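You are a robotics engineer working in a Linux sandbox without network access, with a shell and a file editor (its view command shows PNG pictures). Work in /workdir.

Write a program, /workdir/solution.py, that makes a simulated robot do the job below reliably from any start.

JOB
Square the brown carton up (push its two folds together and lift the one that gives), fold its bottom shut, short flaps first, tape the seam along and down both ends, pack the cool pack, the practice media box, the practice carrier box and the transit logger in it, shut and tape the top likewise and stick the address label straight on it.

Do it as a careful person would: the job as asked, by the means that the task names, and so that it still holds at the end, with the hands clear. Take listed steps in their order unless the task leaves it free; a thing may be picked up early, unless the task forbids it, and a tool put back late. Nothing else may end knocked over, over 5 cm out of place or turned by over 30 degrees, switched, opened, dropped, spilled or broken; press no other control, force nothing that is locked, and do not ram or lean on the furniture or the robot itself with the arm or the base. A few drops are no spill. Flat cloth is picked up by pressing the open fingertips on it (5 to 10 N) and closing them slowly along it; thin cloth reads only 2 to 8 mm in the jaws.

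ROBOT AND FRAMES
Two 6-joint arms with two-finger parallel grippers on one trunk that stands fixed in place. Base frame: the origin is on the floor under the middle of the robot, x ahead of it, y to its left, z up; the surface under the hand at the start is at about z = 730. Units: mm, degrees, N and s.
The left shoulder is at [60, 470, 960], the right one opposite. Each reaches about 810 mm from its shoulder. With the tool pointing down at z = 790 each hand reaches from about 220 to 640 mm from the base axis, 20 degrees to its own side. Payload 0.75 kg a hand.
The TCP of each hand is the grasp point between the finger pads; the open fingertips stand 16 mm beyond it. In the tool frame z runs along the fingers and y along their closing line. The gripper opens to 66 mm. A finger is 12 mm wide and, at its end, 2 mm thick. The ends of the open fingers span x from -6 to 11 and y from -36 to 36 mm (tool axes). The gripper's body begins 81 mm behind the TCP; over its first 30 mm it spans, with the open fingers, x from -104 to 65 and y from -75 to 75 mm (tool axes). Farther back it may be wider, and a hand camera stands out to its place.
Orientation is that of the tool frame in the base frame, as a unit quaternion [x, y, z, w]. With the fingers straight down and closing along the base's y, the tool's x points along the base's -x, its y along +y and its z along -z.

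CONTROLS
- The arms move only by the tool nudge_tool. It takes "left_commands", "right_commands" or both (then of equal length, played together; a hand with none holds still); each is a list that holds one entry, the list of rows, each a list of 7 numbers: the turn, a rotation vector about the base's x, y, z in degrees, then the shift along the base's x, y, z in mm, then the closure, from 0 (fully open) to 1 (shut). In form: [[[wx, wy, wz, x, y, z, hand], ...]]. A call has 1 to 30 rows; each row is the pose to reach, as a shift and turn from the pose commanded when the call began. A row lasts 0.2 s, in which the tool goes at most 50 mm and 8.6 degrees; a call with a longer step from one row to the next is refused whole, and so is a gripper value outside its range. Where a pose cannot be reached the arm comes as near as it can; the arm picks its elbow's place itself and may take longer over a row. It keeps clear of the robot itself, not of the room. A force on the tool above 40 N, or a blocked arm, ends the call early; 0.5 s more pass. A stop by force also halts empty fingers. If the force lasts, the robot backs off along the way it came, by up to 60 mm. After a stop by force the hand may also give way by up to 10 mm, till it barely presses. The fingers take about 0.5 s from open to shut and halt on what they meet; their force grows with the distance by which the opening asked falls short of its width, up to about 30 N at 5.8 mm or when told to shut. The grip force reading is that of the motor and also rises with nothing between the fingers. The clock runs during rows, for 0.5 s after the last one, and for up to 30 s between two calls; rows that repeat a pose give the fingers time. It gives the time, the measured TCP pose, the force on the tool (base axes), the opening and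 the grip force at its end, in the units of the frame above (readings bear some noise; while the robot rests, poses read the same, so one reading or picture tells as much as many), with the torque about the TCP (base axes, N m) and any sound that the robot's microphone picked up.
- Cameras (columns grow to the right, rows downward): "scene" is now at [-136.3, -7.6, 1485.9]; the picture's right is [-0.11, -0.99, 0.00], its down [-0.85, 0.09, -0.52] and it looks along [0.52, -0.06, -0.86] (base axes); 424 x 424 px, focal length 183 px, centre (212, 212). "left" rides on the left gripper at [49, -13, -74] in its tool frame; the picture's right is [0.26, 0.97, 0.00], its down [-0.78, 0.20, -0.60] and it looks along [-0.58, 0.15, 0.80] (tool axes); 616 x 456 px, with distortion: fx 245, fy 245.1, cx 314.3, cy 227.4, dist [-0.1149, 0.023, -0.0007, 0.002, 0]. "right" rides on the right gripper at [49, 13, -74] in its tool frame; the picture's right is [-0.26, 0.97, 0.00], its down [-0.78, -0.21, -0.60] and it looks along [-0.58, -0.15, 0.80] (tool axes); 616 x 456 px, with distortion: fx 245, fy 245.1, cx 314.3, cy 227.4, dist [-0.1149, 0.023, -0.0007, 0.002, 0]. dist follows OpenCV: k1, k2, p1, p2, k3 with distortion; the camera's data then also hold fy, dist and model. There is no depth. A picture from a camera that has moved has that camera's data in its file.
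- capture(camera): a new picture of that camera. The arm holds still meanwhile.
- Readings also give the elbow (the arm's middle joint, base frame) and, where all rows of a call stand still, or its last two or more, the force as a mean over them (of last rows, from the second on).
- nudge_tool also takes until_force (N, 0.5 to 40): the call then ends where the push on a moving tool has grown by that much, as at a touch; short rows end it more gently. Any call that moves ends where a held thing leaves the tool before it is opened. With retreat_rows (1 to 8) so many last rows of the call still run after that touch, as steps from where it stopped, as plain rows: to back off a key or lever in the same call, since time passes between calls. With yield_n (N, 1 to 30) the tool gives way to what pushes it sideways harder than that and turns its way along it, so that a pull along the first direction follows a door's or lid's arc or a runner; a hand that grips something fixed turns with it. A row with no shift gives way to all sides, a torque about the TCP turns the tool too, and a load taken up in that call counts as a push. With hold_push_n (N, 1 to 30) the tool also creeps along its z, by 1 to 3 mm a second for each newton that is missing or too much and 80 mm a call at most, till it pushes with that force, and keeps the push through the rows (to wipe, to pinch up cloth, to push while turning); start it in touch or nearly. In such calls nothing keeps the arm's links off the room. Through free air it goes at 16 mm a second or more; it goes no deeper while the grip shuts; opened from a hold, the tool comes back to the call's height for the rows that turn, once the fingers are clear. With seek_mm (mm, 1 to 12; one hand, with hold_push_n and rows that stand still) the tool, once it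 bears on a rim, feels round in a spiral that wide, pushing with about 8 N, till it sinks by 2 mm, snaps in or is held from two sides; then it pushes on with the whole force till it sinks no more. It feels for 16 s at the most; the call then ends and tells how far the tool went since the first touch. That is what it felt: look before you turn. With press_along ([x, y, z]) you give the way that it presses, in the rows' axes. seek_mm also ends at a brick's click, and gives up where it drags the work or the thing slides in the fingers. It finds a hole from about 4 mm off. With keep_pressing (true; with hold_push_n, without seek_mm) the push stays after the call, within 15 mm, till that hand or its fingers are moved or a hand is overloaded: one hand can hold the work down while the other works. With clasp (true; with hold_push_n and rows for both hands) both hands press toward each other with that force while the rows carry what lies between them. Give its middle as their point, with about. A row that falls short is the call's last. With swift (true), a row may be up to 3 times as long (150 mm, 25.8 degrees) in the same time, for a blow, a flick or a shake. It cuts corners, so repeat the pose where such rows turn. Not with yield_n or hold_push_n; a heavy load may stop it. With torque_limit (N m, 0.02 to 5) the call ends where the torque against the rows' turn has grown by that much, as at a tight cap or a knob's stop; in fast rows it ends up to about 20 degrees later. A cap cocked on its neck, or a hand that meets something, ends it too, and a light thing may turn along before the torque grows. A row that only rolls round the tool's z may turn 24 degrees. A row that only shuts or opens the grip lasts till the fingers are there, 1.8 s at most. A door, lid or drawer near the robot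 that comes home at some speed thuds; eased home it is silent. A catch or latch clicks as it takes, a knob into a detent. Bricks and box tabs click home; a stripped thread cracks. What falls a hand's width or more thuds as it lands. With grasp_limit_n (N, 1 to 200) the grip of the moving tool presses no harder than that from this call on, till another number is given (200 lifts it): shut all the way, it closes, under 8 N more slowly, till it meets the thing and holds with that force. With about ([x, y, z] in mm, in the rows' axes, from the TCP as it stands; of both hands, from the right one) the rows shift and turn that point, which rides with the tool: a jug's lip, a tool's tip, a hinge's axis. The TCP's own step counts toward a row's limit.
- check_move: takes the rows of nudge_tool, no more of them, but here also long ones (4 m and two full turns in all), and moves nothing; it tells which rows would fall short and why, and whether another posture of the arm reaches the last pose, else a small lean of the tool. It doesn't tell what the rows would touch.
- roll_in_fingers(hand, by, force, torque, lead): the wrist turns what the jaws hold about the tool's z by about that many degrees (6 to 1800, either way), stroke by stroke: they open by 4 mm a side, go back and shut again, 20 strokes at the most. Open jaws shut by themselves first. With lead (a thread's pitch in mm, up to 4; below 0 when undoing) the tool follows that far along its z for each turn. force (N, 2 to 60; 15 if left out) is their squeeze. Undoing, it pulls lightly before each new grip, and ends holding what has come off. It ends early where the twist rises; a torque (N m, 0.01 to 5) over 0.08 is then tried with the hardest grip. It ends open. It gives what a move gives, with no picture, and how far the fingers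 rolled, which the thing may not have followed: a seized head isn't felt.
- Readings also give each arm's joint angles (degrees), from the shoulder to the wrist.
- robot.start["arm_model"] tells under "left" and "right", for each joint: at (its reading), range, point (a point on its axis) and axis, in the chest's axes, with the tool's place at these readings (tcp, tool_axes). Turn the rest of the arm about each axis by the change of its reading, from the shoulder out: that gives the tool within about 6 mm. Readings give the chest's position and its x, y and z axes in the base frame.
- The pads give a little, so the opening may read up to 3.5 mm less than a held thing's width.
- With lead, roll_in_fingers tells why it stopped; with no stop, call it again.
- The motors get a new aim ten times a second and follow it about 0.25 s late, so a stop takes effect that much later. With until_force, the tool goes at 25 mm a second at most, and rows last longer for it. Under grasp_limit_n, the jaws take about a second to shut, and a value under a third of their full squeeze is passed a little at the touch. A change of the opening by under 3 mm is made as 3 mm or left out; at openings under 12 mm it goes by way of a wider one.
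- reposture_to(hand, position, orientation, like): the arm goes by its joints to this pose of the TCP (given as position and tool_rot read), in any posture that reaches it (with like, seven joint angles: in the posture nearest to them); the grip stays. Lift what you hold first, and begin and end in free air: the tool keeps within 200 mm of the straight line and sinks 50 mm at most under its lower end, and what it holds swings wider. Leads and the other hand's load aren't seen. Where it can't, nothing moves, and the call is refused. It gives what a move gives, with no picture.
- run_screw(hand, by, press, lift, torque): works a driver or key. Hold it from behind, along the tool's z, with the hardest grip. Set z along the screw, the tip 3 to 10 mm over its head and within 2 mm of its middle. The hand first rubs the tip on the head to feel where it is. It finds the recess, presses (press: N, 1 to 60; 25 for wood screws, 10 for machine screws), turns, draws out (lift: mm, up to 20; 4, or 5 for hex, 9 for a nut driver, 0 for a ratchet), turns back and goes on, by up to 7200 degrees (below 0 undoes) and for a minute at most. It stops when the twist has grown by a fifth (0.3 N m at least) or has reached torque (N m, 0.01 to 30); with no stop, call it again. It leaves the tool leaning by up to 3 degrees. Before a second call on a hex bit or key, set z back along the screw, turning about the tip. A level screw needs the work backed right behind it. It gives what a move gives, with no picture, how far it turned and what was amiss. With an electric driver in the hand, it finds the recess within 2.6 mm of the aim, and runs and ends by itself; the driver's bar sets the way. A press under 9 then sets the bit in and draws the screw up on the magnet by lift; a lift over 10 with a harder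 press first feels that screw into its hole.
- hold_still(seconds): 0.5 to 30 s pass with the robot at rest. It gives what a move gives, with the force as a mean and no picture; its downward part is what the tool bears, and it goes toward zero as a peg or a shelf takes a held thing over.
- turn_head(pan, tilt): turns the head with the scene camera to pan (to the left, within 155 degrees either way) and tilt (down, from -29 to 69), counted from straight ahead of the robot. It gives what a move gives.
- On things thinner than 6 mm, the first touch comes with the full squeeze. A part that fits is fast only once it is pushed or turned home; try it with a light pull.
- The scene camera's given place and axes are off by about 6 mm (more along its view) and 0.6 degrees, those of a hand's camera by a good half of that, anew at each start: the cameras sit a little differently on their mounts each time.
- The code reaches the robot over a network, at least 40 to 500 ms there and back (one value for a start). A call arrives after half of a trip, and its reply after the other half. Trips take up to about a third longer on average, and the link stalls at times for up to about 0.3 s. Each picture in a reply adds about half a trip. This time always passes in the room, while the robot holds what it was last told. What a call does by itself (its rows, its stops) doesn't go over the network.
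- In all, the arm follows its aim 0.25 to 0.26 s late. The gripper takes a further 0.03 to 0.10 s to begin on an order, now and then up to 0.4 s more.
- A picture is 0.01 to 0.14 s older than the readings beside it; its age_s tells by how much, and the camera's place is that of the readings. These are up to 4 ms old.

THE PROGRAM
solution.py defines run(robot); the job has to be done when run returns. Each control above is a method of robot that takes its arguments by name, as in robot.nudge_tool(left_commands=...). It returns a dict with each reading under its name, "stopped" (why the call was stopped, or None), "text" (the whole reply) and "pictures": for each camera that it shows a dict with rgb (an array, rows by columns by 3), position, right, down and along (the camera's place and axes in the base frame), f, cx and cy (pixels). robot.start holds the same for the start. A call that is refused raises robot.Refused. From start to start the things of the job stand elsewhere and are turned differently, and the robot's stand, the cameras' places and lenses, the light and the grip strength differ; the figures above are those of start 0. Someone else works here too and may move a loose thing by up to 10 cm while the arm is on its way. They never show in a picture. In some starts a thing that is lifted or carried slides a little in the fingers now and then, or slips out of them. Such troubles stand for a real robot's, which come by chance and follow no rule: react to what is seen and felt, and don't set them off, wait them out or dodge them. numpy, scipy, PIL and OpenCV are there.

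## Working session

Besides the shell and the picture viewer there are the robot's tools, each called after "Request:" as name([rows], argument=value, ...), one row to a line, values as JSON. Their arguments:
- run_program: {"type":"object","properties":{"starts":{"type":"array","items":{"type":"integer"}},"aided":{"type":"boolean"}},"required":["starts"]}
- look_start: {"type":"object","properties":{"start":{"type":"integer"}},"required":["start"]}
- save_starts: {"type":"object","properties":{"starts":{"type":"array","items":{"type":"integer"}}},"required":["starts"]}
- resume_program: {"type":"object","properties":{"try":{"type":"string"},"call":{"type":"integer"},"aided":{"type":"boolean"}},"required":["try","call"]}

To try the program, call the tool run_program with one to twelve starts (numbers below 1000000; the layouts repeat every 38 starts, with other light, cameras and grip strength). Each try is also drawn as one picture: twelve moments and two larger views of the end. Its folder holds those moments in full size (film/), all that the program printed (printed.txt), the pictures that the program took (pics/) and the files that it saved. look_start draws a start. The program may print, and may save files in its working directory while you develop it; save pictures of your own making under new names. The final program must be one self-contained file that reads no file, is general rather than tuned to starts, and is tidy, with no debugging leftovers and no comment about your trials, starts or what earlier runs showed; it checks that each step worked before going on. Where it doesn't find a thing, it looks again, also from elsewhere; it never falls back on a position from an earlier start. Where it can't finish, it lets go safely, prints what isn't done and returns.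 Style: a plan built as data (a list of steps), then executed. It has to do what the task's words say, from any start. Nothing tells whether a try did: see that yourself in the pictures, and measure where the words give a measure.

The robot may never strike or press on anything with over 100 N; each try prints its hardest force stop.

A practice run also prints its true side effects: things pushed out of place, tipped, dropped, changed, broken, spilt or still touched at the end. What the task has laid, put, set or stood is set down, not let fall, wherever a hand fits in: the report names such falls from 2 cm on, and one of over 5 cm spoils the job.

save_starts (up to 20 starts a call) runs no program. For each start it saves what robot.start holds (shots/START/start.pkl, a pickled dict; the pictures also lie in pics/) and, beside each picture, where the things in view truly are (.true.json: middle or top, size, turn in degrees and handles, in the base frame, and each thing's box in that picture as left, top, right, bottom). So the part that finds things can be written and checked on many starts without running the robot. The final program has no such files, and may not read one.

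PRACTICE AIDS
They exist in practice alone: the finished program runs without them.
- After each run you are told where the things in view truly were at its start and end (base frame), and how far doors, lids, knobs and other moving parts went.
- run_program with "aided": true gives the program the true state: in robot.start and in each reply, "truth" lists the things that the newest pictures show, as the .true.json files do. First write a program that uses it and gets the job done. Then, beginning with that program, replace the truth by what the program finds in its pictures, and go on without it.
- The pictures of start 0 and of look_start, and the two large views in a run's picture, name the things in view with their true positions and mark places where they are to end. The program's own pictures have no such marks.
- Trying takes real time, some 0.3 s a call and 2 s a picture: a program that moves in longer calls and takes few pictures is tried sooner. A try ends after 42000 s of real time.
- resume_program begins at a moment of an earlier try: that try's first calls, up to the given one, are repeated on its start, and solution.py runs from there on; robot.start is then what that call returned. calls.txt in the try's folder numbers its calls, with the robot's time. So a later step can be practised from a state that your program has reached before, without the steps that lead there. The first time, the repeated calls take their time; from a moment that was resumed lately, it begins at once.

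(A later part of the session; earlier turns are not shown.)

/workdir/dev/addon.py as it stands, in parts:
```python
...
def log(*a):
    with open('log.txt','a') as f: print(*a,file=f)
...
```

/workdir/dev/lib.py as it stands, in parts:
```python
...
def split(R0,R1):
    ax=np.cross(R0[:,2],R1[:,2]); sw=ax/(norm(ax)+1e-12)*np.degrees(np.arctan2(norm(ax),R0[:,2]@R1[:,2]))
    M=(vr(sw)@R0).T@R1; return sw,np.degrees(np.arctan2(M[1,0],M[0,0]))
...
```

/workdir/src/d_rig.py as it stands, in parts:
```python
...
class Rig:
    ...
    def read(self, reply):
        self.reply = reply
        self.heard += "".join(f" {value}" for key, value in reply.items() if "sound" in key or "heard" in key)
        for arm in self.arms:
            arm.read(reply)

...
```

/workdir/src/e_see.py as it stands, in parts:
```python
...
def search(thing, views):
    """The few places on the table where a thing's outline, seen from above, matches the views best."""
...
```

View /workdir/tmp/m.png

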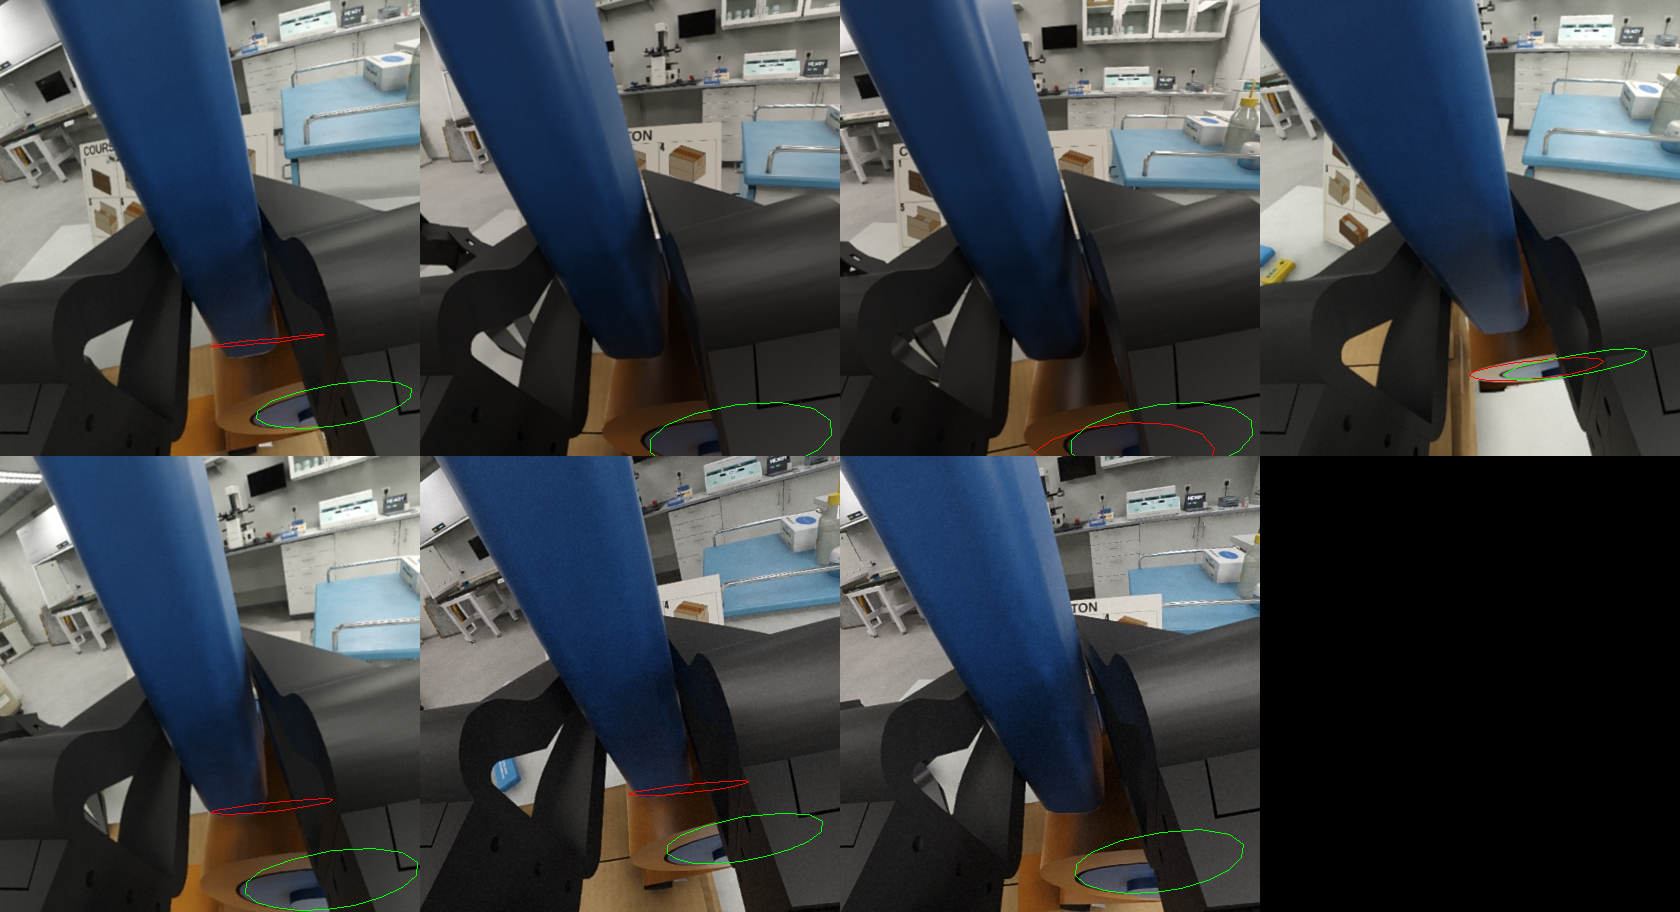

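```bash
cd /workdir && sed -n 312,372p runs/113_start167/log.txt | grep -v "^  box" | sed -E 's/ r\[.*//' | cut -c1-150; sed -n 40,52p runs/113_start167/log.txt | cut -c1-150
```

```text
410 590 m pack:1168 l[1 36 84]e[1 1 2]g54
411 591 s pack:1169 l[1 34 81]e[1 0 -1]g54
412 593 m pack:1170 l[-1 33 -27]e[-1 -3 1]g54
413 594 m set_down:1096 l[-1 34 -74]e[-1 -2 0]g54
415 596 s set_down:1097 l[0 37 -79]e[0 1 -5]g54
416 597 m set_down:1099 l[1 36 -87]e[1 0 1]g54
417 598 m set_down:1102 l[1 35 -87]e[1 -1 1]
418 600 m set_down:1103 l[2 35 -13]e[2 -1 0]
419 602 m pack:1173 l[6 31 127]e[6 -2 0]
== 11 pack the practice media box call 420 clock 603 04:53:58
421 607 t pick:1075 l[416 321 92]e[-2 1 -1]
  find practice media box [398 305 -2] T[397 305 -2 19 0]
424 609 m pick:1075 l[407 304 50]e[0 0 1]
  find practice media box [400 305 -2] T[397 305 -2 19 0]
426 609 s pick:1075 l[407 304 50]e[0 0 1]
427 611 m pick:1075 l[411 303 22]e[3 -2 4]
  find practice media box [398 305 -2] T[397 305 -2 19 0]
431 613 s pick:1075 l[411 303 21]e[4 -2 4]b[3 7 5 -12 -5 -19]
432 620 m pick:1077 l[411 302 22]e[3 -3 4]g62F[-1 0 23]b[3 7 5 -12 -5 -19]
!! the practice media box is not squarely in the fingers
433 621 m let_go:2092 l[89 329 -81]e[1 1 0]b[3 7 5 -12 -5 -19]
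434 622 m let_go:2093 l[94 336 -60]e[-5 5 -9]b[3 7 5 -12 -5 -19]
435 624 m let_go:2094 l[97 361 30]e[-4 4 -9]b[3 7 5 -12 -5 -19]
436 630 t let_go:2101 l[41 396 145]e[2 0 -3]
440 637 t inspect:1423 l[-1 186 53]e[-1 1 -4]
445 637 m pack:1149 l[1 186 53]e[-1 1 -4]
446 644 t pack:1149 l[89 286 169]e[0 1 -1]
  find practice media box [399 305 -2] T[397 305 -2 19 0]
449 648 t pick:1075 l[399 303 90]e[0 -2 -1]
  find practice media box [399 305 -3] T[397 305 -2 19 0]
452 650 m pick:1075 l[398 305 48]e[0 0 0]
  find practice media box [400 305 -3] T[397 305 -2 19 0]
454 650 s pick:1075 l[398 305 48]e[0 0 0]
455 652 m pick:1075 l[399 305 18]e[-1 0 2]
  find practice media box [400 305 -2] T[397 305 -2 19 0]
459 655 s pick:1075 l[402 304 18]e[3 -1 2]
460 661 m pick:1077 l[402 301 19]e[2 -3 2]g60
!! the practice media box is not squarely in the fingers
461 662 m let_go:2092 l[84 330 -84]e[3 -1 0]
462 664 m let_go:2093 l[83 337 -55]e[1 1 -3]
463 666 m let_go:2094 l[86 362 34]e[1 1 -4]
464 672 t let_go:2101 l[43 398 147]e[1 0 -1]
468 679 t inspect:1423 l[0 185 53]e[0 0 -4]
473 679 m pack:1149 l[1 184 53]e[0 0 -4]
474 686 t pack:1149 l[87 284 171]e[0 0 0]
  find practice media box [400 303 -2] T[396 303 -2 19 0]
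477 690 t pick:1075 l[400 302 90]e[0 -1 -1]
  find practice media box [400 303 -2] T[396 303 -2 19 0]
480 692 m pick:1075 l[399 304 48]e[-1 0 0]
  find practice media box [398 303 -2] T[396 303 -2 19 0]
482 692 s pick:1075 l[399 304 48]e[-1 0 0]
483 694 m pick:1075 l[400 304 18]e[1 1 2]
  find practice media box [400 303 -2] T[396 303 -2 19 0]
487 696 s pick:1075 l[400 303 18]e[1 0 2]b[4 6 -1 -5 1 5]
488 703 m pick:1077 l[401 299 19]e[2 -5 3]g57b[4 6 -1 -5 1 5]
60 81 m set_down:1099 l[390 261 11]e[0 1 1]g39 r[354 -480 254]e[0 0 0]  
61 82 m set_down:1102 l[390 260 8]e[0 0 -2]g58 r[354 -480 254]e[0 0 0]  
62 84 m set_down:1103 l[388 261 85]e[-2 1 -1]g58 r[354 -480 254]e[0 0 0]  
63 88 t pick:1075 l[265 210 82]e[0 -2 0]g58 r[354 -480 254]e[0 0 0]  
  find transit logger [267 217 246] T[264 216 67 9 0]
66 90 m pick:1075 l[264 213 38]e[-1 0 -1]g58 r[354 -480 254]e[0 0 0]  
  find transit logger [267 217 246] T[264 216 67 9 0]
68 90 s pick:1075 l[264 213 38]e[-1 0 -1]g58 r[354 -480 254]e[0 0 0]  
69 92 m pick:1075 l[263 215 9]e[-2 2 2]g57 r[354 -480 254]e[0 0 0]  
  find transit logger [267 217 246] T[264 216 67 9 0]
  STOP 73 stopped in row 1 (left hand): the force on the tool passed its limit at 40 N (the readings are from after the stop); the commanded pose is n
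!! stopped in row 1 (left hand): the force on the tool passed its limit at 40 N
75 96 m let_go:2092 l[261 216 10]e[-3 1 1] r[354 -481 253]e[0 -1 -1]  
```

```bash
cd /workdir && cat src/g_carton.py
```

```text
# ---------------------------------------------------------------- opening the flat carton

def sliding_way(job):
    """Places through which the flat carton gets to its spot without brushing the tape gun."""
    start = job.places[FLAT]
    gun = job.places[GUN].world(np.vstack([disc(124, 27, 5, 53)[0], skin((-62, 0, 5), (70, 11, 5))]))
    way = [start]
    for share in np.linspace(0, 1, 7)[1:]:
        place = start.toward(job.flat_spot, share)
        while FLAT.blocks(place)[0].gap(gun) < 8:
            place = place._replace(y=place.y + 3)
        way.append(place)
    return way


def slide_flat(job):
    rig = job.rig

    def hands(place, start, z, press=0.0, drag=0.0):
        station = {}
        for arm, along in zip(rig.arms, (78, -130)):
            spot = (np.clip(0.5 * (390 - start.world((0, along, 0))[0]), -35, 50), along, z)
            x, y, _ = max((end.world(spot) - arm.shoulder for end in (start, job.flat_spot)), key=norm)
            R = rot_z(bearing(y, x) - start.yaw / 2) @ rot_y(-np.clip((np.hypot(x, y) - 535) / 3.5, 6, 28)) @ DOWN
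            onward = unit(job.flat_spot.world(spot) - start.world(spot)) @ place.R
            station[arm] = place.tip(spot, R, onward * drag - Z * press)
        return station

    for _ in range(4):
        clear_room(job)
        start = job.approach(FLAT, lambda place: hands(place, place, 85))
        if start.distance(job.flat_spot) < 16:
            return
        way = sliding_way(job)
        rig.move(hands(start, start, 28), speed=20)
        rig.move(hands(start, start, 10, 4), speed=6)
        rig.move(*(hands(place, start, 10, 4, 3) for place in way), speed=9, turn=2.5)
        rig.move(hands(way[-1], start, 85), speed=15)
        job.places[FLAT] = way[-1]
        job.find(FLAT, *rig.arms)
    raise Trouble("the flat carton does not follow the fingers")


def buckle(job):
    """Push the folds together and lift the right one. Gives the carton's place and where the folds' fingers stood."""
    rig, (left, right) = job.rig, job.rig.arms

    def hands(flat, left_tip, right_tip, left_force=ZERO, right_force=ZERO):
        return {left: flat.tip(left_tip, sideways(left, 22), left_force), right: flat.tip(right_tip, sideways(right, 0), right_force)}

    def tips():
        return [flat.local(arm.now.tip) * (0, 1, 1) for arm in rig.arms]

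    flat = job.approach(FLAT, *(lambda flat, z=z: hands(flat, (0, 126, z), (0, -280, z)) for z in (85, 22)))
    if flat.distance(job.flat_spot) > 25:
        raise Trouble("the flat carton is off its spot")
    rig.move(hands(flat, (0, 126, 0), (0, -280, -3), (0, 0, -5)), speed=5)
    pin, heel = tips()
    if max(pin[2], heel[2]) > 7:
        raise Trouble("a finger came down on the carton")
    rig.move(hands(flat, pin, heel + Z * 4, (0, 0, -8)))
    heel[1] = pin[1] - 388

    def squeeze(push, lift=0, press=0):
        return hands(flat, pin, heel + (0, lift ** 2 / 500, lift), (0, -0.7 * push, -10), (0, push, -press))

    rig.move(squeeze(3, 4), squeeze(4, press=5), squeeze(8, press=4), speed=3.5)
    heel = tips()[1]
    push = min(16 + 1.5 * job.attempt, 21)
    rig.move(squeeze(8, 18), speed=3)
    span = np.subtract(*tips())[1]
    rig.move(squeeze(push, 18), speed=4, hold=3)
    rig.move(squeeze(push, 45), squeeze(14, 68), speed=3.5)
    if span - np.subtract(*tips())[1] < 12.5:
        rig.move(squeeze(3, 4), hands(flat, pin + (0, 5, 15), heel + (0, -12, 15)), speed=8)
        raise Trouble("neither fold gave")
    return flat, pin, heel


def open_up(job):
    """Raise the fold that has given till the carton stays open."""
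    rig, (left, right) = job.rig, job.rig.arms

    def fold(angle, push=0.0, off=ZERO):
        c, s = cos_sin(angle)
        return {right: flat.tip(heel + (0, 150 * (1 - c), 150 * s - angle / 10) + off, sideways(right, 0), Y * push)}

    if not job.box:
        slide_flat(job)
        flat, pin, heel = buckle(job)
        del job.places[FLAT]
        job.box = Box(*flat.world((0, pin[1] - 195, 0))[:2], flat.yaw, 0, -90, -64, 0, 0, 0, 0, ON_FLAPS).resting()
        rig.move({left: flat.tip(pin, sideways(left, 28), (0, -1, -5)), **fold(38, 2)}, speed=8)
        rig.move(*(fold(angle, 1) for angle in (45, 56, 67, 80, 67, 56, 45)), speed=12)
        rig.move({left: flat.tip(pin + (0, 15, 40), sideways(left, 28)), **fold(45, off=(0, -45, 15))}, speed=12)
    job.box, agreement = job.box.fitted(rig.look("scene", *rig.arms), shear=8)
    if job.box.shear < -74 or agreement < 0.85:
        job.box, job.places[FLAT] = None, job.flat_spot
        raise Trouble("the carton has stayed flat")


def square_up(job):
    """Bend the lying carton as far past square as it goes, for it springs back.

    The right hand pushes its upper corner against the left hand at its lower one. Before that has to make way,
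    the right hand bears down, so that the table holds the carton.
    """
    rig, (left, right) = job.rig, job.rig.arms

    def base(box):
        return Place(*box.middle.world(-Y * HALF_WIDTH * cos_sin(box.shear)[1])[:2], box.yaw)

    def pin(box, off=ZERO, press=0.0):
        return {left: base(box).tip(vec(0, 127, 4) + off, sideways(left, 37), -press * vec(0, 0.2, 1))}

    def corner(box, angle, off=ZERO, force=ZERO):
        c, s = cos_sin(angle)
        return {right: base(box).tip(vec(0, -105 - 146 * c, 150 * s - 12) + off, rot_x(21) @ DOWN, force, finger=-1)}

    def leaning(box, y, shear):
        return box._replace(**Place(*base(box).world(Y * y)[:2], box.yaw)._asdict(), shear=shear).resting()

    def squat(box):
        return max(box.shear + 82, job.slant)

    def hands(out, up):
        return lambda box: {**pin(box, (0, out / 3, up + 20)), **corner(box, squat(box), (0, -out, up))}

    if job.attempt and abs(job.see_box(shear=8).shear) < 20:
        return
    if abs(base(job.box).y - job.flat_spot.y) > 110:
        raise Trouble("the carton has slid too near the other things")
    box = job.approach(None, hands(40, 50), hands(21, 0), shear=8)
    rig.move(pin(box, press=3.5), speed=5)
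    rig.move(*(corner(box, angle, force=Y) for angle in np.linspace(squat(box), 89, 6)), speed=9)
    off = ZERO
    for _ in range(6):
        span = base(box).local(left.now.tip)[1] - base(box).local(right.now.tip)[1]
        lack = vec(0, span - 196, 26 - (right.now.p[2] - right.goal.p[2]))
        if lack.max() < 4:
            break
        off = off + np.clip(lack, 0, 10) * (0, 0.8, -1)
        rig.move(corner(box, 89, off, Y), speed=4)
    height = right.now.p[2]
    rig.move(*(pin(box, way) for way in ((0, 12, 8), (0, 70, 80), (0, 180, 200))), speed=20)
    missed = lack[2] > 12
    if missed or right.now.p[2] < height - 8:
        rig.move(corner(box, 75, (0, -10, 20)), corner(box, 90, (0, -80, 60)), speed=12)
        job.slant += -5 if missed else 4
        job.box = box if missed else leaning(box, 30, -55)
        raise Trouble("the carton's corner is not under the finger")
    rig.move(*(corner(box, angle, off + Z * max(0.7 * (angle - 115), 0), Y) for angle in np.linspace(96, 137, 7)), speed=8)
    rig.move(corner(box, 125, Z * 26), corner(box, 95, (0, -15, 44)), corner(box, 90, (0, -80, 60)), speed=12)
    job.box = leaning(box, -15, -12)
    if abs(job.see_box(shear=6).shear) > 25:
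        raise Trouble("the carton sprang back out of square")


# ---------------------------------------------------------------- carrying the carton between the hands

def clasp(arm, middle, turn, tilt, gap=0.0, force=0.0, spot=ZERO, roll=0.0, spin=0.0, grip=OPEN):
    """Fingertips against an end wall of the carton, which is turned by turn about its middle."""
    R = turn @ rot_y(roll) @ sideways(arm, 90 - tilt) @ rot_z(spin)
    inward = -arm.side * turn[:, 1]
    edge = np.clip(29 * R[:, 0] @ inward, -5, 5)
    return middle.pose(turn @ spot - inward * (HALF_LENGTH + gap), R, vec(edge, 0, FINGER), inward * force, grip)


def raised(place, by):
    return place._replace(z=place.z + by)


def stand_up(job):
    """Turn the lying carton so that its bottom flaps point up."""
    rig, (left, right) = job.rig, job.rig.arms

    def hands(middle, angle, gap=0.0, force=7.0):
        shared = dict(middle=middle, turn=rot_y(angle), gap=gap, force=0 if gap else force, spot=Z * 26)
        return {left: clasp(left, tilt=16, roll=-45, **shared),
                right: clasp(right, tilt=16 * (1 - angle / 45), roll=45, spin=180, **shared)}

    start = job.approach(None, lambda box: hands(raised(box.middle, 80), 0, 60), lambda box: hands(box.middle, 0, 25), shear=4).middle
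    end = job.folding_spot._replace(z=ON_FLAPS)
    rig.move(hands(start, 0), speed=6)
    rig.move(hands(raised(start, 30), 0), speed=10)
    rig.move(*(hands(raised(end, 50), angle) for angle in range(0, 91, 15)), hands(raised(end, 12), 90), speed=14, turn=5)
    rig.move(hands(raised(end, -3), 90), speed=4)
    rig.move(hands(end, 90, 25), hands(raised(end, 120), 90, 90), speed=15)
    job.box = job.box._replace(**end._asdict(), pitch=0)
    job.see_box(shear=4)


def slide_box(job, spot, within):
    """Slide the standing carton to a spot."""
    rig = job.rig

    def hands(middle, gap=0.0):
        relief = np.clip(3 * (job.box.yaw - 18), 0, 45)  # keeps the left wrist off its stops
        return {arm: clasp(arm, middle, rot_z(job.box.shear), tilt, gap, 0 if gap else 6, Z * (33 - roll / 2), roll, 180)
                for arm, tilt, roll in zip(rig.arms, (16, 26), (relief, 0))}

    for _ in range(3):
        if job.box.middle.distance(spot) < within:
            return
        start = job.approach(None, lambda box: hands(raised(box.middle, 70), 55), lambda box: hands(box.middle, 22)).middle
        end = spot._replace(z=start.z)
        rig.move(hands(start), speed=6)
        rig.move(hands(raised(start, 3)), hands(raised(end, 3)), speed=8, turn=2)
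        rig.move(hands(end), speed=5)
        rig.move(hands(end, 25), hands(raised(end, 70), 55), speed=15)
        job.box = job.box._replace(**end._asdict())
        job.see_box()
    if job.box.middle.distance(spot) > 2 * within:
        raise Trouble("the carton does not slide to its spot")


def turn_over(job):
    """Set the carton on its taped bottom: the left hand turns it, the shut right one is the pivot."""
    rig, (left, right) = job.rig, job.rig.arms

    def hands(middle, angle, gap=0.0):
        force, turn = 0 if gap else 7, rot_y(-angle) @ rot_z(job.box.shear)
        pivot = turn @ (0, -HALF_LENGTH, -19) + Y * HALF_LENGTH
        return {left: clasp(left, middle, turn, 14 * cos_sin(angle)[0], gap, force, Z * -19),
                right: clasp(right, middle, np.eye(3), 14, gap, force, pivot, spin=180, grip=SHUT)}

    start = job.approach(None, lambda box: hands(raised(box.middle, 100), 0, 70), lambda box: hands(box.middle, 0, 25)).middle
    end = job.folding_spot._replace(z=ON_BOTTOM)
    high = end._replace(z=180)
    rig.move(hands(start, 0), speed=6)
    rig.move(hands(raised(start, 40), 0), hands(high, 0), speed=10, turn=2)
    rig.move(*(hands(high, angle) for angle in range(15, 181, 15)), turn=5)
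    rig.move(hands(raised(end, 15), 180), speed=10)
    rig.move(hands(raised(end, -2), 180), speed=4)
    rig.move(hands(raised(end, 4), 180, 25), hands(raised(end, 160), 180, 70), speed=15)
    job.box, job.taped = Box(*end, 0, -job.box.shear, 0, 0, 0, 0, ON_BOTTOM), False
    job.see_box()


# ---------------------------------------------------------------- the flaps

LOCKING = 19  # from this fold on, a long flap keeps the short ones down


def inspect(job):
    """Look at the carton from both ends, to see how far its flaps are folded."""
    job.travel({arm: job.box.lid.tip((0, 185 * arm.side, 55), sideways(arm, 80)) for arm in job.rig.arms})
    views, free = job.rig.look("scene", *job.rig.arms), dict.fromkeys(FLAPS, 24)
    box, agreement = job.box.fitted(views, **free)
    if agreement < 0.9:
        raise Trouble("the carton does not stand as it should")
    if not job.taped:
        upright = box._replace(near=min(box.near, 0), far=min(box.far, 0))
        box = box.or_else(upright.fitted(views, x=0, y=0, yaw=0, near=16, far=16)[0], views)
    job.box = box._replace(**{flap: min(getattr(box, flap), 90) for flap in FLAPS})
    return views


def spread_flaps(job):
    """Bend the long flaps outward, to let the hand in."""
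    rig = job.rig

    def hands(box, angle, back=0.0, up=0.0):
        c, s = cos_sin(angle)
        station = {}
        for arm in rig.arms:
            mirror = vec(-arm.side, 1, 1)
            outward = vec(c, 0, -s) * mirror
            point = vec(75 + 55 * s, 0, 55 * c + up) * mirror - outward * (back + 4)
            R = rot_y(arm.side * (12 - angle / 10)) @ sideways(arm, 40)
            station[arm] = box.rim.tip(point, R, ZERO if back else outward * 4.5, SHUT)
        return station

    box = job.approach(None, lambda box: hands(box, 0, 16, 70))
    rig.move(hands(box, 0, 16), speed=25)
    rig.settle(*rig.arms)
    rig.move(*(hands(box, angle) for angle in (0, 15, 30, 45)), speed=8)
    rig.move(hands(box, 5, 10), hands(box, 0, 12, 70), speed=15)
    job.box = box._replace(near=-14, far=-14)
    inspect(job)
    if max(job.box.near, job.box.far) > -6:
        raise Trouble("the long flaps do not stay apart")


def fold_short_flaps(job):
    rig = job.rig

    def hands(box, angle, out=0.0, up=0.0):
        radius = np.interp(angle, (30, 60, 90, 120), (55, 52, 42, 36)) + up
        lean = np.interp(angle, (0, 30, 60, 90, 120), (78, 55, 30, 22, 18))
        c, s = cos_sin(angle)
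        off = out + 3 + 5 * abs(cos_sin(angle + lean)[0])
        push = 0 if out else (40 + 1.5 * angle) / radius
        return {arm: box.rim.tip((0, arm.side * (110 - radius * s + off * c), radius * c + off * s - 3.75), sideways(arm, lean),
                                 -push * vec(0, arm.side * c, s)) for arm in rig.arms}

    slide_box(job, job.folding_spot, 30)
    box = job.approach(None, lambda box: hands(box, 0, 60, 20), lambda box: hands(box, 0, 22), shear=3, near=8, far=8)
    rig.move(*(hands(box, angle) for angle in range(0, 91, 10)), speed=8, turn=4)
    rig.move(hands(box, 108), speed=4)
    rig.move(hands(box, 90), hands(box, 60), hands(box, 45, 20), hands(box, 40, 50, 80), speed=15)
    job.box = box._replace(left=50, right=50, shear=np.clip(box.shear, -2.4, 2.4))
    inspect(job)
    if min(job.box.left, job.box.right) < 33:
        raise Trouble("the short flaps do not stay folded")


def on_long_flap(box, side, angle, y, R, radius=56.0, off=0.0, press=0.0, finger=0):
    """Fingertips on the outside of the near (-1) or far (1) long flap, bending it to the angle, or off it."""
    c, s = cos_sin(angle)
    outward = vec(side * c, 0, s)
    point = vec(side * (77 - radius * s), y, radius * c) + outward * (3 + off)
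    force = ZERO if off else -outward * min(45 + 2.9 * angle, 226) / radius - Z * press
    return box.rim.tip(point, R, force, OPEN if finger else SHUT, finger)


def fold_far_flap(job):
    """Both hands hold the short flaps down while the right one rolls the far flap over them; the left one creases it."""
    rig, (left, right) = job.rig, job.rig.arms

    def near_hand(box, point, lean=55, force=ZERO):
        return {left: box.rim.tip(point, rot_z(-14) @ sideways(left, lean), force)}

    def far_hand(box, point, roll=0, force=ZERO):
        return {right: box.rim.tip(point, rot_y(-min(1.1 * roll, 22)) @ sideways(right, 52) @ rot_z(-roll), force, finger=-1)}

    def astride(box, y, z):
        near, far = (55 * cos_sin(min(fold, 0))[1] for fold in (box.near, box.far))
        return {**near_hand(box, (near - 74, y, z + 5)), **far_hand(box, (34 - far, -y, z))}

    def crease(angle, radius=56, **contact):
        return {left: on_long_flap(box, 1, angle, 25, sideways(left, 12), radius, finger=-1, **contact)}

    if job.box.far > LOCKING:
        return
    slide_box(job, job.folding_spot, 35)
    box = job.approach(None, lambda box: astride(box, 120, 110), near=8, far=8)
    rig.move(astride(box, 84, 50), speed=20)
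    rig.move({**near_hand(box, (-74, 84, 26)), **far_hand(box, (25, -86, 22))}, speed=8)
    rig.settle(left, right, tries=2)
    rig.move({**near_hand(box, (-74, 84, -8), force=(0, 0, -10)), **far_hand(box, (25, -86, -8), 0, (0, 0, -11))}, speed=8)
    rig.move(*(far_hand(box, (25, -86, -8), roll, (-roll / 30, 0, -11)) for roll in (20, 40, 57)), turn=4)
    rig.move(near_hand(box, (-70, 84, 90), 40), crease(45, off=35), speed=15)
    rig.move(crease(45, off=12), speed=12)
    rig.settle(left)
    rig.move(crease(45), crease(60, press=1.5), speed=6)
    rig.bear_down(left)
    rig.move(*(far_hand(box, (x, -86, -8), roll, (0, 0, -1)) for x, roll in ((20, 40), (18, 18))), turn=4)
    rig.move(far_hand(box, (14, -90, 8), 18), far_hand(box, (5, -140, 16), 18), speed=6)
    rig.move({**crease(75, 54, press=2), **far_hand(box, (5, -160, 25), 18)}, crease(90, 52, press=5), speed=6)
    rig.move(crease(70, 54), crease(45, off=5), near_hand(box, (5, 45, 90), 25), speed=12)
    job.box = box._replace(far=47, left=88, right=88)
    inspect(job)
    if job.box.far <= LOCKING:
        raise Trouble("the far flap does not stay over the short ones")


def fold_near_flap(job):
    """The left hand holds the far flap and with it the carton down, the right one folds."""
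    rig, (left, right) = job.rig, job.rig.arms

    def hand(arm, box, angle, **contact):
        return {arm: on_long_flap(box, arm.side, angle, 30 * arm.side, sideways(arm, 28), **contact)}

    def hands(box, off):
        return {**hand(left, box, min(box.far, 44), off=off), **hand(right, box, box.near, off=1.6 * off)}

    def sweep(arm, start, press, creased=False):
        return [hand(arm, box, angle, radius=62 - angle / 9, press=press * (angle == 90), off=float(creased and angle < 75))
                for angle in np.linspace(start, 90, 6)]

    slide_box(job, job.folding_spot, 40)
    box = job.approach(None, lambda box: {arm: pose.shifted(Z * 40) for arm, pose in hands(box, 18).items()}, near=6)
    rig.move(hands(box, 12), speed=15)
    rig.settle(left, right, tries=2)
    rig.move(hands(box, 0.5), *sweep(left, 50, 6, creased=True), speed=5)
    rig.move(*sweep(right, box.near, 3), speed=7)
    rig.move(*({**hand(left, box, angle, off=off), **hand(right, box, angle, off=off)} for angle, off in ((70, 0), (45, 8), (30, 50))),
             speed=12)
    job.box = box._replace(near=47, far=47)
    inspect(job)
    if min(job.box.near, job.box.far) < 38:
        raise Trouble("the long flaps spring back too far")
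```

```bash
cd /workdir && sed -n 8,100p runs/113_start167/log.txt | grep -v "^  box" | sed -E 's/ r\[.*//' | cut -c1-260 | grep -v " s pick\| s set_down" | head -80; grep -n "^COOL\|^MEDIA\|^CARR\|^LOGGER\|^ITEMS" src/e_see.py
```

```text
22 27 t survey:1017 l[356 365 251]e[1 1 0]
frame -0.1692312561972372 [-1.3 -2.4  0. ] flat carton[468 -14 -15][0 0] tape gun[354 -427 9][2 0] dress label[371 -538 -1][-1 1] cool pack[562 243 118][0 1] e media box[372 285 246][2 1] carrier box[408 172 214][-4 -3] nsit logger[266 216 245][2 0]
== 1 open the flat carton call 26 clock 35 04:41:19
27 38 t pick:1075 l[371 284 89]e[-1 -1 -2]
  find practice media box [372 284 247] T[370 284 -113 19 0]
30 40 m pick:1075 l[371 283 47]e[-1 -1 -1]
  find practice media box [372 285 247] T[370 284 -113 19 0]
33 42 m pick:1075 l[370 284 14]e[-1 -1 -2]
  find practice media box [372 284 247] T[370 284 -113 19 0]
38 46 m pick:1077 l[373 284 17]e[1 -1 1]g53
39 48 m pick:1083 l[374 282 94]e[3 -3 3]g53
40 52 t move_aside:1124 l[411 320 82]e[1 0 1]g53
41 54 m set_down:1096 l[411 320 31]e[1 0 1]g53
42 55 m set_down:1099 l[411 320 18]e[1 0 2]g53
43 56 m set_down:1102 l[410 320 15]e[0 0 -1]
44 58 m set_down:1103 l[411 319 92]e[1 -1 1]
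45 63 t pick:1075 l[407 171 85]e[-1 -1 0]g58
  find practice carrier box [410 173 213] T[412 175 -146 13 0]
48 65 m pick:1075 l[408 170 42]e[-1 -2 0]g58
  find practice carrier box [409 173 214] T[412 175 -146 13 0]
52 68 m pick:1075 l[410 174 10]e[2 1 0]g58
  find practice carrier box [412 174 214] T[412 175 -146 13 0]
56 72 m pick:1077 l[408 174 8]e[-1 1 -2]g39
57 74 m pick:1083 l[409 172 85]e[0 -1 0]g39
58 78 t move_aside:1124 l[390 261 77]e[0 1 1]g39
59 80 m set_down:1096 l[391 260 25]e[1 0 0]g39
60 81 m set_down:1099 l[390 261 11]e[0 1 1]g39
61 82 m set_down:1102 l[390 260 8]e[0 0 -2]g58
62 84 m set_down:1103 l[388 261 85]e[-2 1 -1]g58
63 88 t pick:1075 l[265 210 82]e[0 -2 0]g58
  find transit logger [267 217 246] T[264 216 67 9 0]
66 90 m pick:1075 l[264 213 38]e[-1 0 -1]g58
  find transit logger [267 217 246] T[264 216 67 9 0]
69 92 m pick:1075 l[263 215 9]e[-2 2 2]g57
  find transit logger [267 217 246] T[264 216 67 9 0]
  STOP 73 stopped in row 1 (left hand): the force on the tool passed its limit at 40 N (the readings are from after the stop); the commanded pose is now the measured one
!! stopped in row 1 (left hand): the force on the tool passed its limit at 40 N
75 96 m let_go:2092 l[261 216 10]e[-3 1 1]
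76 98 m let_go:2093 l[271 220 40]e[0 2 -1]
77 100 m let_go:2094 l[271 245 131]e[0 1 0]
78 102 t let_go:2101 l[356 366 251]e[1 2 0]
79 105 t pick:1075 l[265 213 80]e[0 -1 -2]g58
  find transit logger [267 217 246] T[264 216 67 9 0]
82 107 m pick:1075 l[263 213 38]e[-2 0 -1]g58
  find transit logger [267 217 246] T[264 216 67 9 0]
86 109 m pick:1075 l[264 214 9]e[-1 1 2]g57
  find transit logger [267 216 247] T[264 216 67 9 0]
91 114 m pick:1077 l[271 211 7]e[6 -2 0]g42
92 115 m pick:1083 l[269 211 80]e[4 -2 -2]g42
93 118 t move_aside:1124 l[306 320 71]e[0 0 -1]g42
94 119 m set_down:1096 l[306 319 17]e[0 -1 -4]g42
96 122 m set_down:1099 l[306 320 7]e[0 0 0]g40
97 123 m set_down:1102 l[305 320 6]e[-1 0 -1]g58
98 125 m set_down:1103 l[309 321 83]e[3 1 2]g58
99 129 t slide_flat:1207 l[-36 80 87]e[-1 2 2]
  find flat carton [467 -14 -15] T[469 -15 -15 2 0]
103 131 m slide_flat:1211 l[-35 78 32]e[0 0 4]
104 132 m slide_flat:1212 l[-37 79 10]e[-2 1 0]
105 136 m slide_flat:1213 l[-126 43 10]e[1 1 0]
106 138 m slide_flat:1214 l[-126 43 85]e[1 1 0]
  find flat carton [390 -21 -1] T[392 -21 0 2 0]
110 140 t slide_flat:1207 l[-1 78 86]e[-1 0 1]
  find flat carton [391 -21 -1] T[392 -21 0 2 0]
114 145 t buckle:1230 l[0 125 84]e[0 -1 -1]
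  find flat carton [392 -21 -1] T[392 -21 0 2 0]
118 147 m buckle:1230 l[0 126 23]e[0 0 1]
  find flat carton [392 -18 -1] T[392 -21 0 2 0]
121 147 s buckle:1230 l[1 124 23]e[0 0 1]
122 149 m buckle:1233 l[-2 127 1]e[-2 1 1]
123 150 m buckle:1237 l[-2 127 1]e[-2 0 0]F[-7 5 21]
124 153 m buckle:1243 l[-1 127 1]e[-1 0 0]F[-7 13 18]
125 156 m buckle:1246 l[-1 127 1]e[-1 0 0]F[-7 13 18]
126 158 m buckle:1248 l[-1 127 1]e[-1 0 0]
127 161 m buckle:1249 l[1 128 1]e[1 0 0]
128 162 m open_up:1269 l[395 109 1]e[1 0 0]
129 167 m open_up:1270 l[395 110 1]e[1 0 0]
130 169 m open_up:1271 l[394 125 40]e[-1 1 -1]
== 2 square it up call 134 clock 170 04:43:57
135 174 t square_up:1309 l[396 134 74]e[-1 -1 0]
139 176 m square_up:1309 l[397 124 25]e[1 0 1]
242:COOL_PACK = Item("cool pack", 100, 54, 24, "blue")
243:MEDIA_BOX = Item("practice media box", 90, 54, 38, "pale green", "green")
244:CARRIER_BOX = Item("practice carrier box", 100, 40, 26, "pale orange", "orange")
245:LOGGER = Item("transit logger", 68, 40, 18, "yellow")
246:ITEMS = COOL_PACK, MEDIA_BOX, CARRIER_BOX, LOGGER
```

```bash
cd /workdir && cat > tmp/gg.py <<'E'
import glob,re
from collections import defaultdict
T=defaultdict(list)
for f in sorted(glob.glob('/workdir/runs/1[01][0-9]_start*/log.txt')):
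    L=open(f).read().split('\n')
    for i,l in enumerate(L):
        if ' m grip_gun' in l:
            g=re.search(r' r\[[^]]*\]e\[[^]]*\]g(\d+)',l); t=re.match(r'  gun .*T\[(.*)\]',L[i+1]); e=re.search(r' r\[([^]]*)\]e\[([^]]*)\]',L[i-2])
            if g and t and e: T[int(g[1])].append((*map(int,t[1].split()[:3:2]),int(e[1].split()[2]),int(f.split('start')[1].split('/')[0])))
from collections import Counter
for k in sorted(T):
    print(k,len(T[k]),'z',sorted(Counter(x[1] for x in T[k]).items()),'x',sorted(Counter(x[0] for x in T[k]).items()),'tip',sorted(Counter(x[2] for x in T[k]).items()))
    if k>20: print('    ',T[k])
E
python3 tmp/gg.py
```

```text
20 111 z [(9, 1), (10, 10), (11, 19), (12, 30), (13, 28), (14, 15), (15, 8)] x [(-4, 2), (-3, 8), (-2, 12), (-1, 12), (0, 22), (1, 13), (2, 11), (3, 9), (4, 8), (5, 4), (6, 4), (7, 2), (8, 3), (10, 1)] tip [(-2, 5), (-1, 14), (0, 23), (1, 30), (2, 9), (3, 5), (4, 1), (5, 7), (6, 15), (7, 2)]
21 1 z [(13, 1)] x [(3, 1)] tip [(0, 1)]
     [(3, 13, 0, 119)]
22 10 z [(5, 5), (7, 3), (9, 1), (11, 1)] x [(-6, 3), (-5, 3), (-3, 2), (0, 1), (1, 1)] tip [(-131, 1), (-70, 1), (5, 1), (6, 2), (8, 5)]
     [(0, 7, -70, 16), (-6, 9, 6, 8), (1, 11, -131, 88), (-5, 7, 5, 78), (-5, 7, 6, 168), (-3, 5, 8, 169), (-6, 5, 8, 169), (-6, 5, 8, 169), (-5, 5, 8, 169), (-3, 5, 8, 169)]
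```

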